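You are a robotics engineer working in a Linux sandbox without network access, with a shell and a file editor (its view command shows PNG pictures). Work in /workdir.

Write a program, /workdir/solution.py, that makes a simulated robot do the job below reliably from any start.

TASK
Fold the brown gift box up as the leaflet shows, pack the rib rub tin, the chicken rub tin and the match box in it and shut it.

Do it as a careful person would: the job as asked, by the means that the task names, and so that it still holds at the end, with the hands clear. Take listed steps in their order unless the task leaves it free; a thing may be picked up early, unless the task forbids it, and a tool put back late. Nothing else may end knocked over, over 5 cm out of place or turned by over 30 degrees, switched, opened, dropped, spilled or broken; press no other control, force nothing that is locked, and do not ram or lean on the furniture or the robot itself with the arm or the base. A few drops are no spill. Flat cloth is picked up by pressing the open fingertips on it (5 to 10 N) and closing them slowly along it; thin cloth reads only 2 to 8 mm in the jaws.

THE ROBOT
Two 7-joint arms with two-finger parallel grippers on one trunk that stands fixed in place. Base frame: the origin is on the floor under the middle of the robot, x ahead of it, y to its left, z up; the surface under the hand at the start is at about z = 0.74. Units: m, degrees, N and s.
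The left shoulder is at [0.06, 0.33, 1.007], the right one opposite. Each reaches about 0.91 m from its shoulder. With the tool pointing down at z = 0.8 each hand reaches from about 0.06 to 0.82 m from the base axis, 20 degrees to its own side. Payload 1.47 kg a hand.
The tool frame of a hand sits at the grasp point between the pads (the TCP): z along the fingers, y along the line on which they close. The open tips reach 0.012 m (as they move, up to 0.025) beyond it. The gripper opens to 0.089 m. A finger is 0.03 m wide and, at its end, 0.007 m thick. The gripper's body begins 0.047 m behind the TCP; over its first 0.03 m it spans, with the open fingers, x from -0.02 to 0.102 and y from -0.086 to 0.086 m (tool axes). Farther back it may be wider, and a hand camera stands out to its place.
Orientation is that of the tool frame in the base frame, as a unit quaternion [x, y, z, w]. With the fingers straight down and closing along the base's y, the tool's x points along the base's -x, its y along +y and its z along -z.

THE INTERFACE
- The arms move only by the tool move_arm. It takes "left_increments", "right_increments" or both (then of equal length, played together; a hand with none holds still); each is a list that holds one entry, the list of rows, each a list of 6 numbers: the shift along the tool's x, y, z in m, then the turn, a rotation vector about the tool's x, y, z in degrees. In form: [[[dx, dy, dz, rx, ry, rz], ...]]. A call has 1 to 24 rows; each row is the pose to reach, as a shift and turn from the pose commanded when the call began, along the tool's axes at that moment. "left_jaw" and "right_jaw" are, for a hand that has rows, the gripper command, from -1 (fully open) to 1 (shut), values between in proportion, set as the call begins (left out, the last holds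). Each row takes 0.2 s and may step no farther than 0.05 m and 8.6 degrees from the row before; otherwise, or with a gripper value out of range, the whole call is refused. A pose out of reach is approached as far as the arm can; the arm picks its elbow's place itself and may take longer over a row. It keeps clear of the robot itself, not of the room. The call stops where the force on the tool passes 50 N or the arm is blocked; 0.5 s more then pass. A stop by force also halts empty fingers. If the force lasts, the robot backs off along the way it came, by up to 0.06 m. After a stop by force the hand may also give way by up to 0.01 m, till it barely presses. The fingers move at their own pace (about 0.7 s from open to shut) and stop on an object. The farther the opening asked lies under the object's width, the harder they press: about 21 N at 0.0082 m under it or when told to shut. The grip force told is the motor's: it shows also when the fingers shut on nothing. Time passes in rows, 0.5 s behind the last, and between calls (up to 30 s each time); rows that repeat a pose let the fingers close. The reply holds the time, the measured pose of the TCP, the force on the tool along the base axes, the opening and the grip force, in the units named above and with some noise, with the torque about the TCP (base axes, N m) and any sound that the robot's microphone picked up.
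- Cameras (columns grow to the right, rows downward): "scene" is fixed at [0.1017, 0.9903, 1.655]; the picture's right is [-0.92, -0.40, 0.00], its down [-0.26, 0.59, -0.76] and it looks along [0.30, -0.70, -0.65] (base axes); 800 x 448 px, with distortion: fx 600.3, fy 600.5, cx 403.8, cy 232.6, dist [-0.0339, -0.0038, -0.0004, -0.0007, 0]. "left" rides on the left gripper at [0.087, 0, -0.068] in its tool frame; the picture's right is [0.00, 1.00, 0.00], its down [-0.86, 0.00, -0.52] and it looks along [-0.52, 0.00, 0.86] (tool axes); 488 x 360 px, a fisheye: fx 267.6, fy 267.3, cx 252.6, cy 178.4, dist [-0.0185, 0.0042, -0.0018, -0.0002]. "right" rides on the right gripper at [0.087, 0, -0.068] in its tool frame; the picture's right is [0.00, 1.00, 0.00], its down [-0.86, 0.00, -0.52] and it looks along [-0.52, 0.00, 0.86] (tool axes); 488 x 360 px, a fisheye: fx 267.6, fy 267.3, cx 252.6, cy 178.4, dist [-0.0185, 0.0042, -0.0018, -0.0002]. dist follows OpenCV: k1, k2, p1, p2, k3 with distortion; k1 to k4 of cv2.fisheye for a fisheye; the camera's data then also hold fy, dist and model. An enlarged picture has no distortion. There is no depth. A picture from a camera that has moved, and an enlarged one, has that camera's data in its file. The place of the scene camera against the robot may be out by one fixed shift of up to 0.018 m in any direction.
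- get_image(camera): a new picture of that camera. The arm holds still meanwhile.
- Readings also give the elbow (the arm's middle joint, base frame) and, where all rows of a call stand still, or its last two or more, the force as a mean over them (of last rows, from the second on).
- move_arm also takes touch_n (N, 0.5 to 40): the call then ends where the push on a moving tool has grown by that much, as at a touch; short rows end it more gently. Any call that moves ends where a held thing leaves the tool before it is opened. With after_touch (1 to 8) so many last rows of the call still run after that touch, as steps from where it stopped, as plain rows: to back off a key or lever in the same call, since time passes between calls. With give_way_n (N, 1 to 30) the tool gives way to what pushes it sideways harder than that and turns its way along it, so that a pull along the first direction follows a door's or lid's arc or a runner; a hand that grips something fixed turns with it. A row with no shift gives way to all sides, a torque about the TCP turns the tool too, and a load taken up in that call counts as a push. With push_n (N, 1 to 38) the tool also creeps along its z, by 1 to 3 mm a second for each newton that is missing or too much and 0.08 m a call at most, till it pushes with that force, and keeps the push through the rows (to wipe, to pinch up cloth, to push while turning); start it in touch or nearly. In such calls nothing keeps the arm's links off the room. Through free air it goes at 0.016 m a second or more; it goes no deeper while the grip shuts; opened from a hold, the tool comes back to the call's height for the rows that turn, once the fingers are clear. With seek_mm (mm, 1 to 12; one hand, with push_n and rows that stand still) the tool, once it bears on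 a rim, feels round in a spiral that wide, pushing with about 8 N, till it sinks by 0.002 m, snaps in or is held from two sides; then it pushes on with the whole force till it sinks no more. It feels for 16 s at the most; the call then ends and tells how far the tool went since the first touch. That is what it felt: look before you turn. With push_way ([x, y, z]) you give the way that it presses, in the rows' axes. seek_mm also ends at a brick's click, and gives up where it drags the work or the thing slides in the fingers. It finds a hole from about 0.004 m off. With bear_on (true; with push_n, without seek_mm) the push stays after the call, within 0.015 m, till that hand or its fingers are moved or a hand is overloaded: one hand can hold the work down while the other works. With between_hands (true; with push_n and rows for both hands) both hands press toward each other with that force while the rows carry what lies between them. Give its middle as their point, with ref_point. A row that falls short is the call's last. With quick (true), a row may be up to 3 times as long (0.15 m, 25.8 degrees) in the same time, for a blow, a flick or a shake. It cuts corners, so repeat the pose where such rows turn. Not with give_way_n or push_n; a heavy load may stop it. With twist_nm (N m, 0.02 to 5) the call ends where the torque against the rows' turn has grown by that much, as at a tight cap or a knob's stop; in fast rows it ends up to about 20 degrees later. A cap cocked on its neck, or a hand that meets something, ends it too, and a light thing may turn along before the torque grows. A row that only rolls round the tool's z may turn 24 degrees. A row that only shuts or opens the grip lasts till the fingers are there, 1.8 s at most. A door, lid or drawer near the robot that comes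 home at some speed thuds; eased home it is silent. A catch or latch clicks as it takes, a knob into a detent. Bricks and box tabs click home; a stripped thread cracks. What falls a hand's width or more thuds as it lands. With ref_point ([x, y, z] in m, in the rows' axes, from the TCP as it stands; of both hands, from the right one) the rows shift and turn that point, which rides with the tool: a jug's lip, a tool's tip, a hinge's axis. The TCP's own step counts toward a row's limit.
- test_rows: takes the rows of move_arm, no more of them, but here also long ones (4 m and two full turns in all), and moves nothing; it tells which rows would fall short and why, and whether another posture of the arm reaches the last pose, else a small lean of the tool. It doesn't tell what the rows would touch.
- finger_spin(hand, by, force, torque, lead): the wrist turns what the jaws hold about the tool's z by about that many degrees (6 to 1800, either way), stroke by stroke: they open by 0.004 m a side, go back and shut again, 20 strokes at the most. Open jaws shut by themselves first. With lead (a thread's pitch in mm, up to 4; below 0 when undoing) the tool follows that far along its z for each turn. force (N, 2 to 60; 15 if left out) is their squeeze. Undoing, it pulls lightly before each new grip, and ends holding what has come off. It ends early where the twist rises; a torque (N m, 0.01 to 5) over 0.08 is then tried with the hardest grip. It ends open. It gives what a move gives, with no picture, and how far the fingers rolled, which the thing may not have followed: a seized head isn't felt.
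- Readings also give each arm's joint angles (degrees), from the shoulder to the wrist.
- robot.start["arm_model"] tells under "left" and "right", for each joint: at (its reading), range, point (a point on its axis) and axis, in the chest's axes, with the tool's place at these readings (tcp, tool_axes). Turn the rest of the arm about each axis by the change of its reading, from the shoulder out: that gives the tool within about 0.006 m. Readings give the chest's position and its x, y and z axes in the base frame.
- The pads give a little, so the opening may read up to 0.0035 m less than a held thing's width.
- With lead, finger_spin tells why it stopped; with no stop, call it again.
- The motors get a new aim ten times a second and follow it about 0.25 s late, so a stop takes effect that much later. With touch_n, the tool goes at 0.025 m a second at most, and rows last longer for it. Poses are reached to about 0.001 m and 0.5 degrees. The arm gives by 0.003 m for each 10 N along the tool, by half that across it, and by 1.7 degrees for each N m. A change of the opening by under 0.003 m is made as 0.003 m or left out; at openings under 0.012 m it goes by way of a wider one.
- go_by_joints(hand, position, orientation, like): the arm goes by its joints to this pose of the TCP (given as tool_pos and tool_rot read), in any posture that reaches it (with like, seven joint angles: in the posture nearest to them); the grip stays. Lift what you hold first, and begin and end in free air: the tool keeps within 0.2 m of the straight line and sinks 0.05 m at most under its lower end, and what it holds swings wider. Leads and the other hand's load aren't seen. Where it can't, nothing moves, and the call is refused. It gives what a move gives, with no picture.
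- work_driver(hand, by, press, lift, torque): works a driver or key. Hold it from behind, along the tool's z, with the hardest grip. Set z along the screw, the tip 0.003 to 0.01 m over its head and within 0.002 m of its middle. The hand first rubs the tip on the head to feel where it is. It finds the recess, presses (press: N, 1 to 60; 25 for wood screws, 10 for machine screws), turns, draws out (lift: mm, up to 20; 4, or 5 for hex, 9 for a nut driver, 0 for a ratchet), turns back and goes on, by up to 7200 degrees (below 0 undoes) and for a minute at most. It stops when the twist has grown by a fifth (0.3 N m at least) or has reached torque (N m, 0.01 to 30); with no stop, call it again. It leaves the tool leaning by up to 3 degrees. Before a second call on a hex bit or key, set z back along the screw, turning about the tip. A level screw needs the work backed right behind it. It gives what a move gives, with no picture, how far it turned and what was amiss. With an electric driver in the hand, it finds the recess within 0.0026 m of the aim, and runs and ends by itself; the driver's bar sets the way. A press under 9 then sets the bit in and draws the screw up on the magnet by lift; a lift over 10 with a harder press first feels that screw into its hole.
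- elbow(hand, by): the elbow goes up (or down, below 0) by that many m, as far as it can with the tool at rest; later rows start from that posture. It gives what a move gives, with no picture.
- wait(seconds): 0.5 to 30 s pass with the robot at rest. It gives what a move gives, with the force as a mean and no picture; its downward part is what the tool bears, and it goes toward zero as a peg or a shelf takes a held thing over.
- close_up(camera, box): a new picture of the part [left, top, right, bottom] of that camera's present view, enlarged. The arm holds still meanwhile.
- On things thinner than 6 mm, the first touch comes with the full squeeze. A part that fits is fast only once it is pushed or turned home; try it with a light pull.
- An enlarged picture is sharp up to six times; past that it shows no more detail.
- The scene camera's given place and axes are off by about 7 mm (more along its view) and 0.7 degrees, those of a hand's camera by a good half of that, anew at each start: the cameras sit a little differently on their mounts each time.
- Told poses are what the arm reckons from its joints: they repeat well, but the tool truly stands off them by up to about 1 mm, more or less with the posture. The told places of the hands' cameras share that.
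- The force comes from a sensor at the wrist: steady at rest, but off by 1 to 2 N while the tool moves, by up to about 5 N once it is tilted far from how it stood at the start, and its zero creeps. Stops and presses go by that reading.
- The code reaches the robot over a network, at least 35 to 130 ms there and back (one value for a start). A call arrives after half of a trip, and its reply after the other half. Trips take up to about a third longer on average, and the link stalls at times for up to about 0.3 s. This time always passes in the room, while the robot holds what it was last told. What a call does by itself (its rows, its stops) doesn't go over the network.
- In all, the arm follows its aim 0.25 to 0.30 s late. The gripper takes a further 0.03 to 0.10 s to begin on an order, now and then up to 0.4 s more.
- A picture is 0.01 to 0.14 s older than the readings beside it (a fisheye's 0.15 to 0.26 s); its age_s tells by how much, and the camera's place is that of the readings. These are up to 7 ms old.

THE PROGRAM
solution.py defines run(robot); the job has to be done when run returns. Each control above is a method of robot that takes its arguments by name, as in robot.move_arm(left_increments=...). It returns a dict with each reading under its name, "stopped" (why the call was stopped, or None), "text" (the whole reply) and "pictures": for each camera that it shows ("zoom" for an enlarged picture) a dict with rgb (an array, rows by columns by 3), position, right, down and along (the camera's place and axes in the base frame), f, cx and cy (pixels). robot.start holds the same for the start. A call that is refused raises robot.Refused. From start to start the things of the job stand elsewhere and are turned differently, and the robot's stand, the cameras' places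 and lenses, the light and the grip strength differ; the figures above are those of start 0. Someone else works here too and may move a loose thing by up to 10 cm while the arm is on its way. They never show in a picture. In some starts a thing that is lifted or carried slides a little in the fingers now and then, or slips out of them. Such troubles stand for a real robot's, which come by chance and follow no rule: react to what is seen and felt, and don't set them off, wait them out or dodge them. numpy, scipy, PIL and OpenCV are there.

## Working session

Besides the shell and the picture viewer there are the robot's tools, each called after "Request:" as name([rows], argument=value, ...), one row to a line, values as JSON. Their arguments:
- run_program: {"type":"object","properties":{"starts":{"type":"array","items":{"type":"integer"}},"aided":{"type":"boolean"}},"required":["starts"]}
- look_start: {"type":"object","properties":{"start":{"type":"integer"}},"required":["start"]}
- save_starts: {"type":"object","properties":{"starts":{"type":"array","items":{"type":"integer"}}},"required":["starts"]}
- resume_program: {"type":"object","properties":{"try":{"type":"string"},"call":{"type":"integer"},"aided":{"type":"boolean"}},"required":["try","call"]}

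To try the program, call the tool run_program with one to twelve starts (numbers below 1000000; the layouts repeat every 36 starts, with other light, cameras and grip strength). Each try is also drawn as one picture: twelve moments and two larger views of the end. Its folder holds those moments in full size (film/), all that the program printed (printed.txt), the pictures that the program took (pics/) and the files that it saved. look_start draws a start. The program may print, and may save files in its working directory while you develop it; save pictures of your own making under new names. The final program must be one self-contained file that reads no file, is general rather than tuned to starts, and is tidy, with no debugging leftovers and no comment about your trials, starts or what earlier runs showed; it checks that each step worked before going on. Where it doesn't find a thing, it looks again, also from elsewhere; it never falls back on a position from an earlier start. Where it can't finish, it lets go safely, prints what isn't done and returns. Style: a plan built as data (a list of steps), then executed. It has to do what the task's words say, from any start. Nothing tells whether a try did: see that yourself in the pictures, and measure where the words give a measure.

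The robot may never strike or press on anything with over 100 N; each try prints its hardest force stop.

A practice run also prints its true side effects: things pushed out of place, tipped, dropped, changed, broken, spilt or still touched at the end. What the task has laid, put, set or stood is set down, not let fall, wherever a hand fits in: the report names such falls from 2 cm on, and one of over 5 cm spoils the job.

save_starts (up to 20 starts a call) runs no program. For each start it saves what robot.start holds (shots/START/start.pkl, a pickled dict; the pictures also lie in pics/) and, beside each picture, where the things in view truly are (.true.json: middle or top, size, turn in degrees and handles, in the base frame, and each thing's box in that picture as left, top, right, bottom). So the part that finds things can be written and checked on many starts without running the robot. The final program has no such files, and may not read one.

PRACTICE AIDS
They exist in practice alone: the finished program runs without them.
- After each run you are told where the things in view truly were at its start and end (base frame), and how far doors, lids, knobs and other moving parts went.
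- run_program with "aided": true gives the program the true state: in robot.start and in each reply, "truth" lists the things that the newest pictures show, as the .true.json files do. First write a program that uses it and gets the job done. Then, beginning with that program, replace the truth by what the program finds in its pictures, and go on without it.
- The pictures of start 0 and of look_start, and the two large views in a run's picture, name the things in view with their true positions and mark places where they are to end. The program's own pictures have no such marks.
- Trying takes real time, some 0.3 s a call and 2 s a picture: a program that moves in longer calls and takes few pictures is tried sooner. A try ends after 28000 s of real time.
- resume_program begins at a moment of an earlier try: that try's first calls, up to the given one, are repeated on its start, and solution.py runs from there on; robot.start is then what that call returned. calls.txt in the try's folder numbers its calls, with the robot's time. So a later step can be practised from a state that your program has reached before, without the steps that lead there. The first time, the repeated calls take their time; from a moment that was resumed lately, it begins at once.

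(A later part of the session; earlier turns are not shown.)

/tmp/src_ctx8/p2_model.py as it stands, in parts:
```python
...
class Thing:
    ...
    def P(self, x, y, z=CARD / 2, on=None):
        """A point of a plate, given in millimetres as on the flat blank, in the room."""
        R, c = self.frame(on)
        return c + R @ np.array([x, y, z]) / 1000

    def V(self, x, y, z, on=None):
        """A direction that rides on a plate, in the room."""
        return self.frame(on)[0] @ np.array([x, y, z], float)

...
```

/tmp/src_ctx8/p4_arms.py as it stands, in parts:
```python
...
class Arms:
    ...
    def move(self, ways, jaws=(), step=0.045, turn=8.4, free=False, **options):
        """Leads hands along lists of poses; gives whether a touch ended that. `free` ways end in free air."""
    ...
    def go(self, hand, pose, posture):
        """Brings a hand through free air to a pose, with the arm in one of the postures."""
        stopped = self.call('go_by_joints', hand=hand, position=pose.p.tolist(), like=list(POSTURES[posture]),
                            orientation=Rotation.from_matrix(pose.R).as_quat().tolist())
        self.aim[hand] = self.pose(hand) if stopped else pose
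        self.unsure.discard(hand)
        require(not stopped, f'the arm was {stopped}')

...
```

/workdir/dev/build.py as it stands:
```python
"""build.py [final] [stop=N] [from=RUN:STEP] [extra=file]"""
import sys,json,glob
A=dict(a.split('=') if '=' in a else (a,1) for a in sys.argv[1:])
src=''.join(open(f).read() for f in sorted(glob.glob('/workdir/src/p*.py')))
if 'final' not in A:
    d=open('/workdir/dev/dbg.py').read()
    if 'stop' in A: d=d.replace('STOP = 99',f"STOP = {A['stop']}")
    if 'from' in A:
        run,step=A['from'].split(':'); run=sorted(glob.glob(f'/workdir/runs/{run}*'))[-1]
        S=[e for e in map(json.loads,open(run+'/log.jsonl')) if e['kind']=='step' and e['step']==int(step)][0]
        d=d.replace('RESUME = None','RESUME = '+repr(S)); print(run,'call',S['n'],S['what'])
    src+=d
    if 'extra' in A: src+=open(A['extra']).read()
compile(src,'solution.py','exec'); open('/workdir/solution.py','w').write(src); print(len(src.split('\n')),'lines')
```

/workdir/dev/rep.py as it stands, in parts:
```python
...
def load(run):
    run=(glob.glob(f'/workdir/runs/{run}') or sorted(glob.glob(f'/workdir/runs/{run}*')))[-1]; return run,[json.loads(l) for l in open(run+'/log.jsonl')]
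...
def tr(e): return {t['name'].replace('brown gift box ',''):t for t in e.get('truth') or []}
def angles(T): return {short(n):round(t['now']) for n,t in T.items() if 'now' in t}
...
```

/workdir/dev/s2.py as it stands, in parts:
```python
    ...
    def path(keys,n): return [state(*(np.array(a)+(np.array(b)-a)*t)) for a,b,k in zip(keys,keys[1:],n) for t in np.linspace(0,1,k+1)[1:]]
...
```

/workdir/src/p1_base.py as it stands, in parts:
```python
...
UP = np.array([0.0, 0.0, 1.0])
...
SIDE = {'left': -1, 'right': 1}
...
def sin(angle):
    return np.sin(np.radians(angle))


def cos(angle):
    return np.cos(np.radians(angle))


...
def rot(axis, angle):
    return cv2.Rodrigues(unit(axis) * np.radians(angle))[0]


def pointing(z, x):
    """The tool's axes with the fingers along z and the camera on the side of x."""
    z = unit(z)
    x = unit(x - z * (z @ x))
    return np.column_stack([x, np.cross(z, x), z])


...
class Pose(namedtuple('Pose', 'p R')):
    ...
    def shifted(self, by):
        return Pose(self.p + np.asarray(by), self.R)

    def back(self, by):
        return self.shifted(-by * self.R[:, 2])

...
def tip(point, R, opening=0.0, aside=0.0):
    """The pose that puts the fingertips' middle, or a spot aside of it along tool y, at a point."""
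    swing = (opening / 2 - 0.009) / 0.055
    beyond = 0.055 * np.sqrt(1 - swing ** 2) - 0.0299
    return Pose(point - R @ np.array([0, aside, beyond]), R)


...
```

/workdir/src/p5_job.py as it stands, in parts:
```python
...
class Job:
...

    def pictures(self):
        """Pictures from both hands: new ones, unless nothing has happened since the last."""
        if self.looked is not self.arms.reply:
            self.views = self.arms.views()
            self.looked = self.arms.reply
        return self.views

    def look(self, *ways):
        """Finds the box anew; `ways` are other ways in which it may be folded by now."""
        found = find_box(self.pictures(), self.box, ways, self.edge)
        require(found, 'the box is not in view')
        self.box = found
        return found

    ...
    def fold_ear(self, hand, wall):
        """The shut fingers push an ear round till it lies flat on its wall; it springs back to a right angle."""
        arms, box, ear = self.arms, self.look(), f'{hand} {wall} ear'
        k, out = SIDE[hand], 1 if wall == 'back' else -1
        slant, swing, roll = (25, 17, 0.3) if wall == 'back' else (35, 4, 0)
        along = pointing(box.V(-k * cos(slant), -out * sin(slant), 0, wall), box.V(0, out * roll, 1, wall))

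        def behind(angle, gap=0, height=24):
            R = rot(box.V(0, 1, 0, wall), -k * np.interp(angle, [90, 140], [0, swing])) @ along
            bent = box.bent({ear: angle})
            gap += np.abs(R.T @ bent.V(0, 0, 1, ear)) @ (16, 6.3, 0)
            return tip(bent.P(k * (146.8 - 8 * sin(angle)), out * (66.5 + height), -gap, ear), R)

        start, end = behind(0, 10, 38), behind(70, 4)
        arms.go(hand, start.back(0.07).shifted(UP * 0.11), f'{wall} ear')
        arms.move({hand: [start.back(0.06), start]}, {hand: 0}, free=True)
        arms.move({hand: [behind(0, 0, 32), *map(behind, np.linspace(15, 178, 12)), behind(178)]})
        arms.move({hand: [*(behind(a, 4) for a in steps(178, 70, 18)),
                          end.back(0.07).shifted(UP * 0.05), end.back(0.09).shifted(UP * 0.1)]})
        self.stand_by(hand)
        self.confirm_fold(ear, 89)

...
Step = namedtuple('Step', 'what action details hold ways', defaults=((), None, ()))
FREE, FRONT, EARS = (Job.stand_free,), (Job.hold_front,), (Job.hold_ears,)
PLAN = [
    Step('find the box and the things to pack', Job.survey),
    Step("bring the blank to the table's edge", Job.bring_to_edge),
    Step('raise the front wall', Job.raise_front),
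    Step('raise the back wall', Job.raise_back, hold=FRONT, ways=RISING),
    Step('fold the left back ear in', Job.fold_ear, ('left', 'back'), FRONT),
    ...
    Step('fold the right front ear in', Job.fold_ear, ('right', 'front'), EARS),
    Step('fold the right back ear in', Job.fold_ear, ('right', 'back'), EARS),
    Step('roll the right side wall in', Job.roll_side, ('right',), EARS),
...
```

```bash
cd /workdir; cat > /tmp/e2.py <<'E'
import sys; sys.path.insert(0,'/workdir/dev')
from rep import *
for run,a,b in (('047_start59',212,228),('047_start59',250,262),('047_start69',0,0),('047_start90',0,0)):
    _,L=load(run); print(run)
    if not a:
        n=[e['n'] for e in L if e['kind']=='step' and e['step']==6][0]; a,b=n+6,n+18
    for e in L:
        if e['kind']=='call' and a<=e['n']<=b and e['call']=='move_arm':
            T=tr(e); r=e['r']; g=lambda n:T.get(n,{}).get('now')
            print('  ',e['n'],e['at'][0][:9],'fw',g('front wall'),'bw',g('back wall'),'row',g('right outer wall'),'rfe',g('right front ear'),'lfe',g('left front ear'),'lbe',g('left back ear'),'z',[round(T[n]['centre'][2]*1000-740,1) if n in T else None for n in ('brown gift box','left outer wall','right outer wall','right inner wall','right front ear')],T['brown gift box'].get('tilt'),np.round(r['left_contact_force'],1),np.round(r['left_torque'],2))
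E
python3 /tmp/e2.py; ls runs/047_start59/film
```

```text
047_start59
   212 hold_ears fw 70.6 bw 64.8 row 0.2 rfe -0.7 lfe 89.4 lbe 84.2 z [1.0, 2.0, 2.0, None, 35.0] 0 [ 0.1 -0.3  0.1] [ 0.04  0.02 -0.01]
   213 hold_ears fw 70.6 bw 64.9 row 0.2 rfe -0.7 lfe 89.4 lbe 90.1 z [1.0, 2.0, 2.0, None, 35.0] 0 [-0.1  0.2 -0.3] [-0.01  0.    0.  ]
   214 hold_ears fw 70.5 bw 85.5 row 0.2 rfe -0.7 lfe 89.4 lbe 90.2 z [1.0, 2.0, 2.0, None, 35.0] 0 [-1.9  0.6  4.4] [ 0.06 -0.19  0.05]
   215 hold_ears fw 79.3 bw 76.4 row 0.2 rfe -0.7 lfe 89.4 lbe 84.4 z [2.0, 2.0, 2.0, None, 36.0] 0 [-0.5  0.1 -0.3] [ 0.03 -0.06  0.  ]
   216 hold_ears fw 79.3 bw 76.2 row 0.2 rfe -0.7 lfe 87.8 lbe 87.8 z [2.0, 2.0, 2.0, None, 36.0] 0 [-0.1 -1.3 -0.2] [ 0.04 -0.05  0.02]
   217 hold_ears fw 89.2 bw 85.4 row 0.2 rfe -0.7 lfe 88.8 lbe 89.0 z [1.0, 2.0, 2.0, None, 37.0] 0 [ 1.3 -1.   3.9] [ 0.04 -0.06  0.07]
   218 hold_ears fw 89.6 bw 85.9 row 0.2 rfe -0.7 lfe 88.7 lbe 88.9 z [1.0, 2.0, 2.0, None, 37.0] 0 [ 0.1 -2.   0.4] [0.04 0.   0.07]
   219 draw_back fw 89.5 bw 85.8 row 0.2 rfe -0.7 lfe 89.5 lbe 89.6 z [1.0, 2.0, 2.0, None, 37.0] 0 [-0.3 -0.1  0.2] [ 0.07 -0.02  0.04]
   220 draw_back fw 89.5 bw 85.8 row None rfe -0.7 lfe 89.9 lbe 89.9 z [1.0, 2.0, None, None, 37.0] 0 [-0.2 -0.5 -0.2] [ 0.05 -0.07  0.03]
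   226 fold_ear: fw 89.4 bw 85.7 row 0.0 rfe -0.7 lfe 90.0 lbe 90.0 z [2.0, 2.0, 2.0, 3.0, 37.0] 0 [-0.6 -0.3  0.1] [ 0.03 -0.07 -0.01]
   227 fold_ear: fw 91.9 bw 85.9 row 0.0 rfe 3.3 lfe 94.1 lbe 98.5 z [2.0, 2.0, 3.0, None, 38.0] 0 [0.1 2.7 1.2] [ 0.19 -0.07  0.17]
   228 fold_ear: fw 90.3 bw 84.6 row None rfe 1.2 lfe 90.1 lbe 90.1 z [1.0, 2.0, None, None, 37.0] 0 [-0.2  0.   3.3] [ 0.05  0.02 -0.02]
047_start59
   250 hold_ears fw 79.6 bw 75.5 row 0.1 rfe 1.2 lfe 89.0 lbe 89.0 z [2.0, 2.0, 2.0, None, 37.0] 0 [-0.2 -0.4 -0.2] [ 0.03 -0.03 -0.02]
   251 hold_ears fw 89.7 bw 85.7 row 0.1 rfe 1.2 lfe 89.6 lbe 89.7 z [2.0, 2.0, 2.0, None, 37.0] 0 [ 1.7 -0.2  2.5] [ 0.   -0.12  0.03]
   252 hold_ears fw 90.3 bw 86.2 row 0.1 rfe 1.2 lfe 89.5 lbe 89.7 z [2.0, 2.0, 2.0, None, 37.0] 0 [ 0.1 -0.8  0.6] [0.02 0.02 0.02]
   253 draw_back fw 90.2 bw 86.2 row 0.0 rfe 1.2 lfe 89.4 lbe 89.5 z [1.0, 2.0, 2.0, None, 37.0] 0 [-0.7 -0.2  0.2] [ 0.01 -0.02  0.01]
   254 draw_back fw 90.2 bw 86.2 row None rfe 1.2 lfe 89.8 lbe 89.9 z [2.0, 2.0, None, None, 37.0] 0 [-0.4 -0.3  0.3] [0.03 0.06 0.04]
   260 fold_ear: fw 90.2 bw 86.1 row 0.0 rfe 1.2 lfe 90.0 lbe 89.9 z [2.0, 2.0, 1.0, 3.0, 37.0] 0 [-0.4 -0.2  0.1] [ 0.01 -0.02 -0.01]
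   261 fold_ear: fw 89.8 bw 85.0 row 0.0 rfe 158.1 lfe 94.0 lbe 93.4 z [2.0, 2.0, 2.0, None, 37.0] 0 [-0.7  2.5  0.6] [ 0.06 -0.09 -0.08]
   262 fold_ear: fw 89.3 bw 84.6 row None rfe None lfe 90.5 lbe 90.3 z [1.0, 2.0, None, 3.0, None] 0 [0.  0.  1.5] [ 0.03  0.03 -0.06]
047_start69
   125 hold_ears fw 79.5 bw 77.0 row 0.2 rfe -0.5 lfe 90.5 lbe 90.7 z [1.0, 2.0, 2.0, None, 36.0] 0 [ 0.2  0.  -0.1] [ 0.03  0.02 -0.01]
   126 hold_ears fw 88.5 bw 85.3 row 0.2 rfe -0.5 lfe 90.3 lbe 90.4 z [1.0, 2.0, 2.0, None, 37.0] 0 [1.4 0.  4.1] [ 0.04 -0.05  0.02]
   127 hold_ears fw 89.3 bw 86.2 row 0.2 rfe -0.5 lfe 90.3 lbe 90.4 z [1.0, 2.0, 2.0, None, 37.0] 0 [ 2.7 -0.1  1.2] [ 0.01 -0.08  0.03]
   128 draw_back fw 89.3 bw 86.2 row 0.2 rfe -0.5 lfe 90.3 lbe 90.5 z [1.0, 2.0, 2.0, None, 37.0] 0 [0.9 0.5 3.3] [0.04 0.02 0.02]
   129 draw_back fw 89.4 bw 86.3 row None rfe -0.5 lfe 90.4 lbe 90.5 z [1.0, 2.0, None, None, 37.0] 0 [0.1 0.5 3.1] [ 0.02 -0.14  0.04]
   135 fold_ear: fw 89.6 bw 86.6 row 0.1 rfe -0.5 lfe 90.2 lbe 90.3 z [1.0, 2.0, 2.0, 3.0, 37.0] 0 [ 0.3 -0.4  1.4] [ 0.   -0.03  0.03]
   136 fold_ear: fw 89.8 bw 86.8 row 0.0 rfe 169.3 lfe 90.9 lbe 90.7 z [1.0, 2.0, 2.0, None, 37.0] 0 [-1.4  1.1  1.9] [-0.02  0.01 -0.12]
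   137 fold_ear: fw 89.8 bw 86.7 row None rfe None lfe 89.9 lbe 89.8 z [1.0, 2.0, None, 3.0, None] 0 [0.  0.1 1.8] [-0.02  0.18 -0.03]
047_start90
   171 hold_ears fw 78.1 bw 76.0 row 0.3 rfe -0.8 lfe 89.6 lbe 89.7 z [2.0, 3.0, 3.0, None, 38.0] 1 [ 0.3 -0.5 -0.1] [ 0.04  0.02 -0.01]
   172 hold_ears fw 87.5 bw 84.8 row 0.3 rfe -0.8 lfe 90.3 lbe 90.3 z [2.0, 2.0, 3.0, None, 38.0] 1 [1.4 0.2 3.4] [ 0.05 -0.08 -0.01]
   173 hold_ears fw 88.4 bw 86.0 row 0.3 rfe -0.8 lfe 90.1 lbe 90.2 z [2.0, 2.0, 3.0, None, 39.0] 1 [ 0.8 -0.3  0.7] [0.04 0.09 0.01]
   174 draw_back fw 88.4 bw 86.0 row 0.2 rfe -0.8 lfe 90.1 lbe 90.1 z [2.0, 2.0, 2.0, None, 37.0] 0 [ 0.   0.  -0.3] [ 0.03 -0.01  0.01]
   175 draw_back fw 88.4 bw 86.0 row None rfe -0.8 lfe 90.0 lbe 90.1 z [2.0, 2.0, None, None, 37.0] 0 [ 0.2 -0.4 -0.4] [ 0.03  0.02 -0.01]
   181 fold_ear: fw 88.3 bw 85.9 row 0.1 rfe -0.8 lfe 90.0 lbe 90.0 z [2.0, 2.0, 2.0, 3.0, 37.0] 0 [ 0.4 -0.1 -0.3] [ 0.    0.05 -0.02]
   182 fold_ear: fw 88.0 bw 85.7 row 0.1 rfe 167.3 lfe 91.0 lbe 90.6 z [2.0, 2.0, 2.0, None, 37.0] 0 [-0.8  0.6  0.1] [ 0.04 -0.01 -0.14]
   183 fold_ear: fw 87.8 bw 85.6 row None rfe None lfe 89.9 lbe 89.8 z [2.0, 2.0, None, 3.0, None] 0 [ 0.3 -0.2 -0.3] [ 0.02  0.01 -0.02]
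00_0s.png
01_27s.png
02_57s.png
03_85s.png
04_112s.png
05_150s.png
06_203s.png
07_257s.png
08_327s.png
09_407s.png
10_535s.png
11_656s.png
```

```bash
cd /workdir; cat > /tmp/x2.py <<'E'

def _show(job, tag, pic=False):
    r = job.arms.reply; T = {t['name'].replace('brown gift box ', ''): t for t in job.arms.robot.get_image(camera='scene')['truth']}
    g = lambda n: T.get(n, {}).get('now'); b = T['brown gift box']
    print(tag, 'fw', g('front wall'), 'bw', g('back wall'), 'row', g('right outer wall'), 'rfe', g('right front ear'), 'rbe', g('right back ear'), 'yaw', b['yaw'], b['centre'], 'F', np.round(r['right_contact_force'], 1), np.round(r['right_torque'], 2))
    if pic:
        from PIL import Image
        Image.fromarray(job.arms.robot.get_image(camera='right')['pictures']['right']['rgb']).save(f'x_{tag}.png')
def fold_ear(self, hand, wall):
        arms, box, ear = self.arms, self.look(), f'{hand} {wall} ear'
        k, out = SIDE[hand], 1 if wall == 'back' else -1
        slant, swing, roll = (25, 17, 0.3) if wall == 'back' else (35, 4, 0)
        along = pointing(box.V(-k * cos(slant), -out * sin(slant), 0, wall), box.V(0, out * roll, 1, wall))
        print({k: round(v, 1) for k, v in box.angles.items()})
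        def behind(angle, gap=0, height=24):
            R = rot(box.V(0, 1, 0, wall), -k * np.interp(angle, [90, 140], [0, swing])) @ along
            bent = box.bent({ear: angle})
            gap += np.abs(R.T @ bent.V(0, 0, 1, ear)) @ (16, 6.3, 0)
            return tip(bent.P(k * (146.8 - 8 * sin(angle)), out * (66.5 + height), -gap, ear), R)
        start, end = behind(0, 10, 38), behind(70, 4)
        arms.go(hand, start.back(0.07).shifted(UP * 0.11), f'{wall} ear')
        arms.move({hand: [start.back(0.06), start]}, {hand: 0}, free=True); _show(self, 's', 1)
        arms.move({hand: [behind(0, 0, 32)]}); _show(self, 'b0')
        for a in (7, 15, 30, 45, 60, 90, 120): arms.move({hand: [behind(a)]}); _show(self, f'a{a}', a in (15, 45))
PLAN[6] = Step('x', fold_ear, ('right', 'front'), EARS)
E
python3 dev/build.py from=047_start59:6 stop=7 extra=/tmp/x2.py
```

```text
/workdir/runs/047_start59 call 210 fold the right front ear in
1555 lines
```

Request:
resume_program(try="047_start59", call=210, aided=true)

```text
start 59: the program ran to its end; ended at 409 s after 39 calls; force stops 0; side effects: rub box front is still touched; rub box left front ear is still touched; rub box left back ear is still touched; picture: runs/048_start59/film.png
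truly, at the start (base frame, m): brown gift box middle [0.551, 0.004, 0.741], turned 137.0 degrees; rib rub tin middle [0.335, -0.396, 0.748], turned 179.0 degrees; brown gift box inside top [0.548, 0.001, 0.743], turned 137.0 degrees; chicken rub tin middle [0.619, -0.294, 0.748], turned -10.0 degrees; match box middle [0.414, 0.338, 0.748], turned -72.0 degrees; brown gift box left lid wing middle [0.501, -0.231, 0.741], turned to 0.0 degrees (shut 90.0, open 0.0); brown gift box right wall top middle [0.416, 0.131, 0.741], turned to 0.0 degrees (shut 90.0, open 0.0); brown gift box right outer wall middle [0.445, 0.103, 0.741], turned to 0.0 degrees (shut 90.0, open 0.0); brown gift box right inner wall middle [0.388, 0.157, 0.741], turned to 0.0 degrees (shut 90.0, open 0.0); brown gift box right front ear middle [0.522, 0.171, 0.741], turned to -0.0 degrees (shut 90.0, open 0.0); brown gift box left back ear middle [0.58, -0.163, 0.741], turned to 0.0 degrees (shut 90.0, open 0.0); brown gift box tuck flap middle [0.344, -0.216, 0.741], turned to -0.0 degrees (shut 90.0, open 0.0); brown gift box lid middle [0.411, -0.145, 0.741], turned to 0.0 degrees (shut 90.0, open 0.0); brown gift box right back ear middle [0.383, 0.022, 0.741], turned to 0.0 degrees (shut 90.0, open 0.0); brown gift box front wall middle [0.621, 0.079, 0.741], turned to 0.0 degrees (shut 90.0, open 0.0); brown gift box back wall middle [0.48, -0.071, 0.741], turned to -0.0 degrees (shut 90.0, open 0.0)
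truly, at the end (base frame, m): brown gift box middle [0.523, 0.002, 0.742], turned -75.0 degrees; rib rub tin middle [0.335, -0.396, 0.748], turned 179.0 degrees; brown gift box inside top [0.527, 0.003, 0.743], turned -75.0 degrees; match box middle [0.56, 0.515, 0.748], turned -72.0 degrees; brown gift box left front ear middle [0.46, 0.095, 0.777], turned to 87.4 degrees (shut 90.0, open 0.0); brown gift box left back ear middle [0.534, 0.112, 0.779], turned to 92.9 degrees (shut 90.0, open 0.0); brown gift box right front ear middle [0.494, -0.146, 0.778], turned to 1.3 degrees (shut 90.0, open 0.0); brown gift box left outer wall middle [0.485, 0.141, 0.742], turned to 0.3 degrees (shut 90.0, open 0.0); brown gift box left wall top middle [0.475, 0.18, 0.742], turned to -0.1 degrees (shut 90.0, open 0.0); brown gift box front wall middle [0.458, -0.016, 0.778], turned to 89.1 degrees (shut 90.0, open 0.0); brown gift box right outer wall middle [0.561, -0.138, 0.742], turned to 0.0 degrees (shut 90.0, open 0.0); brown gift box left inner wall middle [0.465, 0.218, 0.742], turned to 0.1 degrees (shut 90.0, open 0.0); brown gift box back wall middle [0.59, 0.02, 0.778], turned to 85.7 degrees (shut 90.0, open 0.0); brown gift box right wall top middle [0.572, -0.177, 0.743], turned to 1.0 degrees (shut 90.0, open 0.0); brown gift box left lid wing middle [0.564, 0.142, 0.88], turned to 0.5 degrees (shut 90.0, open 0.0); brown gift box right inner wall middle [0.582, -0.215, 0.744], turned to 1.0 degrees (shut 90.0, open 0.0)
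truly, parts that move: brown gift box left lid wing turns from 90 (shut) to 0 (open) degrees: 0 at the start, -0.6 to 1.5 on the way, 0.5 at the end; brown gift box right wall top turns from 90 (shut) to 0 (open) degrees: 0 at the start, 0 to 3.3 on the way, 1 at the end; brown gift box right outer wall turns from 90 (shut) to 0 (open) degrees: 0 at the start, 0 to 1.8 on the way, 0 at the end; brown gift box right inner wall turns from 90 (shut) to 0 (open) degrees: 0 at the start, 0 to 2.9 on the way, 1 at the end; brown gift box right front ear turns from 90 (shut) to 0 (open) degrees: -0 at the start, -1 to 11.7 on the way, 1.3 at the end; brown gift box left back ear turns from 90 (shut) to 0 (open) degrees: 0 at the start, -3.9 to 163.8 on the way, 92.9 at the end; brown gift box tuck flap turns from 90 (shut) to 0 (open) degrees: -0 at the start, -0 to -0 on the way, -0 at the end; brown gift box lid turns from 90 (shut) to 0 (open) degrees: 0 at the start, -4.9 to 7.2 on the way, 0.3 at the end
{'front': np.float64(89.2), 'back': np.float64(85.6), 'lid': np.float64(0.8), 'flap': np.float64(-0.8), 'left back ear': 90, 'left front ear': 90}
s fw 89.2 bw 85.8 row 0.0 rfe -0.7 rbe None yaw -90.0 [0.495, -0.003, 0.742] F [0.8 0.3 0. ] [-0.05  0.05  0.09]
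b0 fw 89.2 bw 85.8 row 0.0 rfe -0.4 rbe None yaw -90.0 [0.495, -0.003, 0.741] F [ 1.   0.1 -0.2] [0.   0.06 0.1 ]
a7 fw 89.1 bw 85.7 row 0.0 rfe 3.1 rbe None yaw -90.0 [0.496, -0.003, 0.742] F [ 0.2 -0.2  0.1] [-0.01  0.05  0.08]
a15 fw 89.1 bw 85.6 row 0.0 rfe 5.7 rbe None yaw -89.0 [0.497, -0.003, 0.741] F [-0.1  0.1 -0.2] [0.   0.03 0.06]
a30 fw 89.0 bw 85.6 row 0.0 rfe 11.6 rbe None yaw -87.0 [0.501, -0.002, 0.742] F [-0.4 -1.   0.5] [-0.07  0.05  0.09]
a45 fw 89.0 bw 85.6 row 0.0 rfe 9.8 rbe None yaw -84.0 [0.507, -0.001, 0.742] F [-0.8 -1.3 -0.1] [0.   0.02 0.05]
a60 fw 89.1 bw 85.7 row 0.0 rfe 7.4 rbe None yaw -81.0 [0.512, 0.0, 0.742] F [-0.8 -1.4 -0.2] [0.02 0.03 0.06]
a90 fw 89.1 bw 85.7 row 0.0 rfe 1.3 rbe None yaw -76.0 [0.52, 0.0, 0.742] F [-0.7 -1.7  0.2] [0.   0.05 0.09]
a120 fw 89.1 bw 85.7 row 0.0 rfe 1.3 rbe None yaw -75.0 [0.523, 0.002, 0.742] F [-0.8 -1.4  0.3] [-0.04  0.06  0.09]
end 409.0
```

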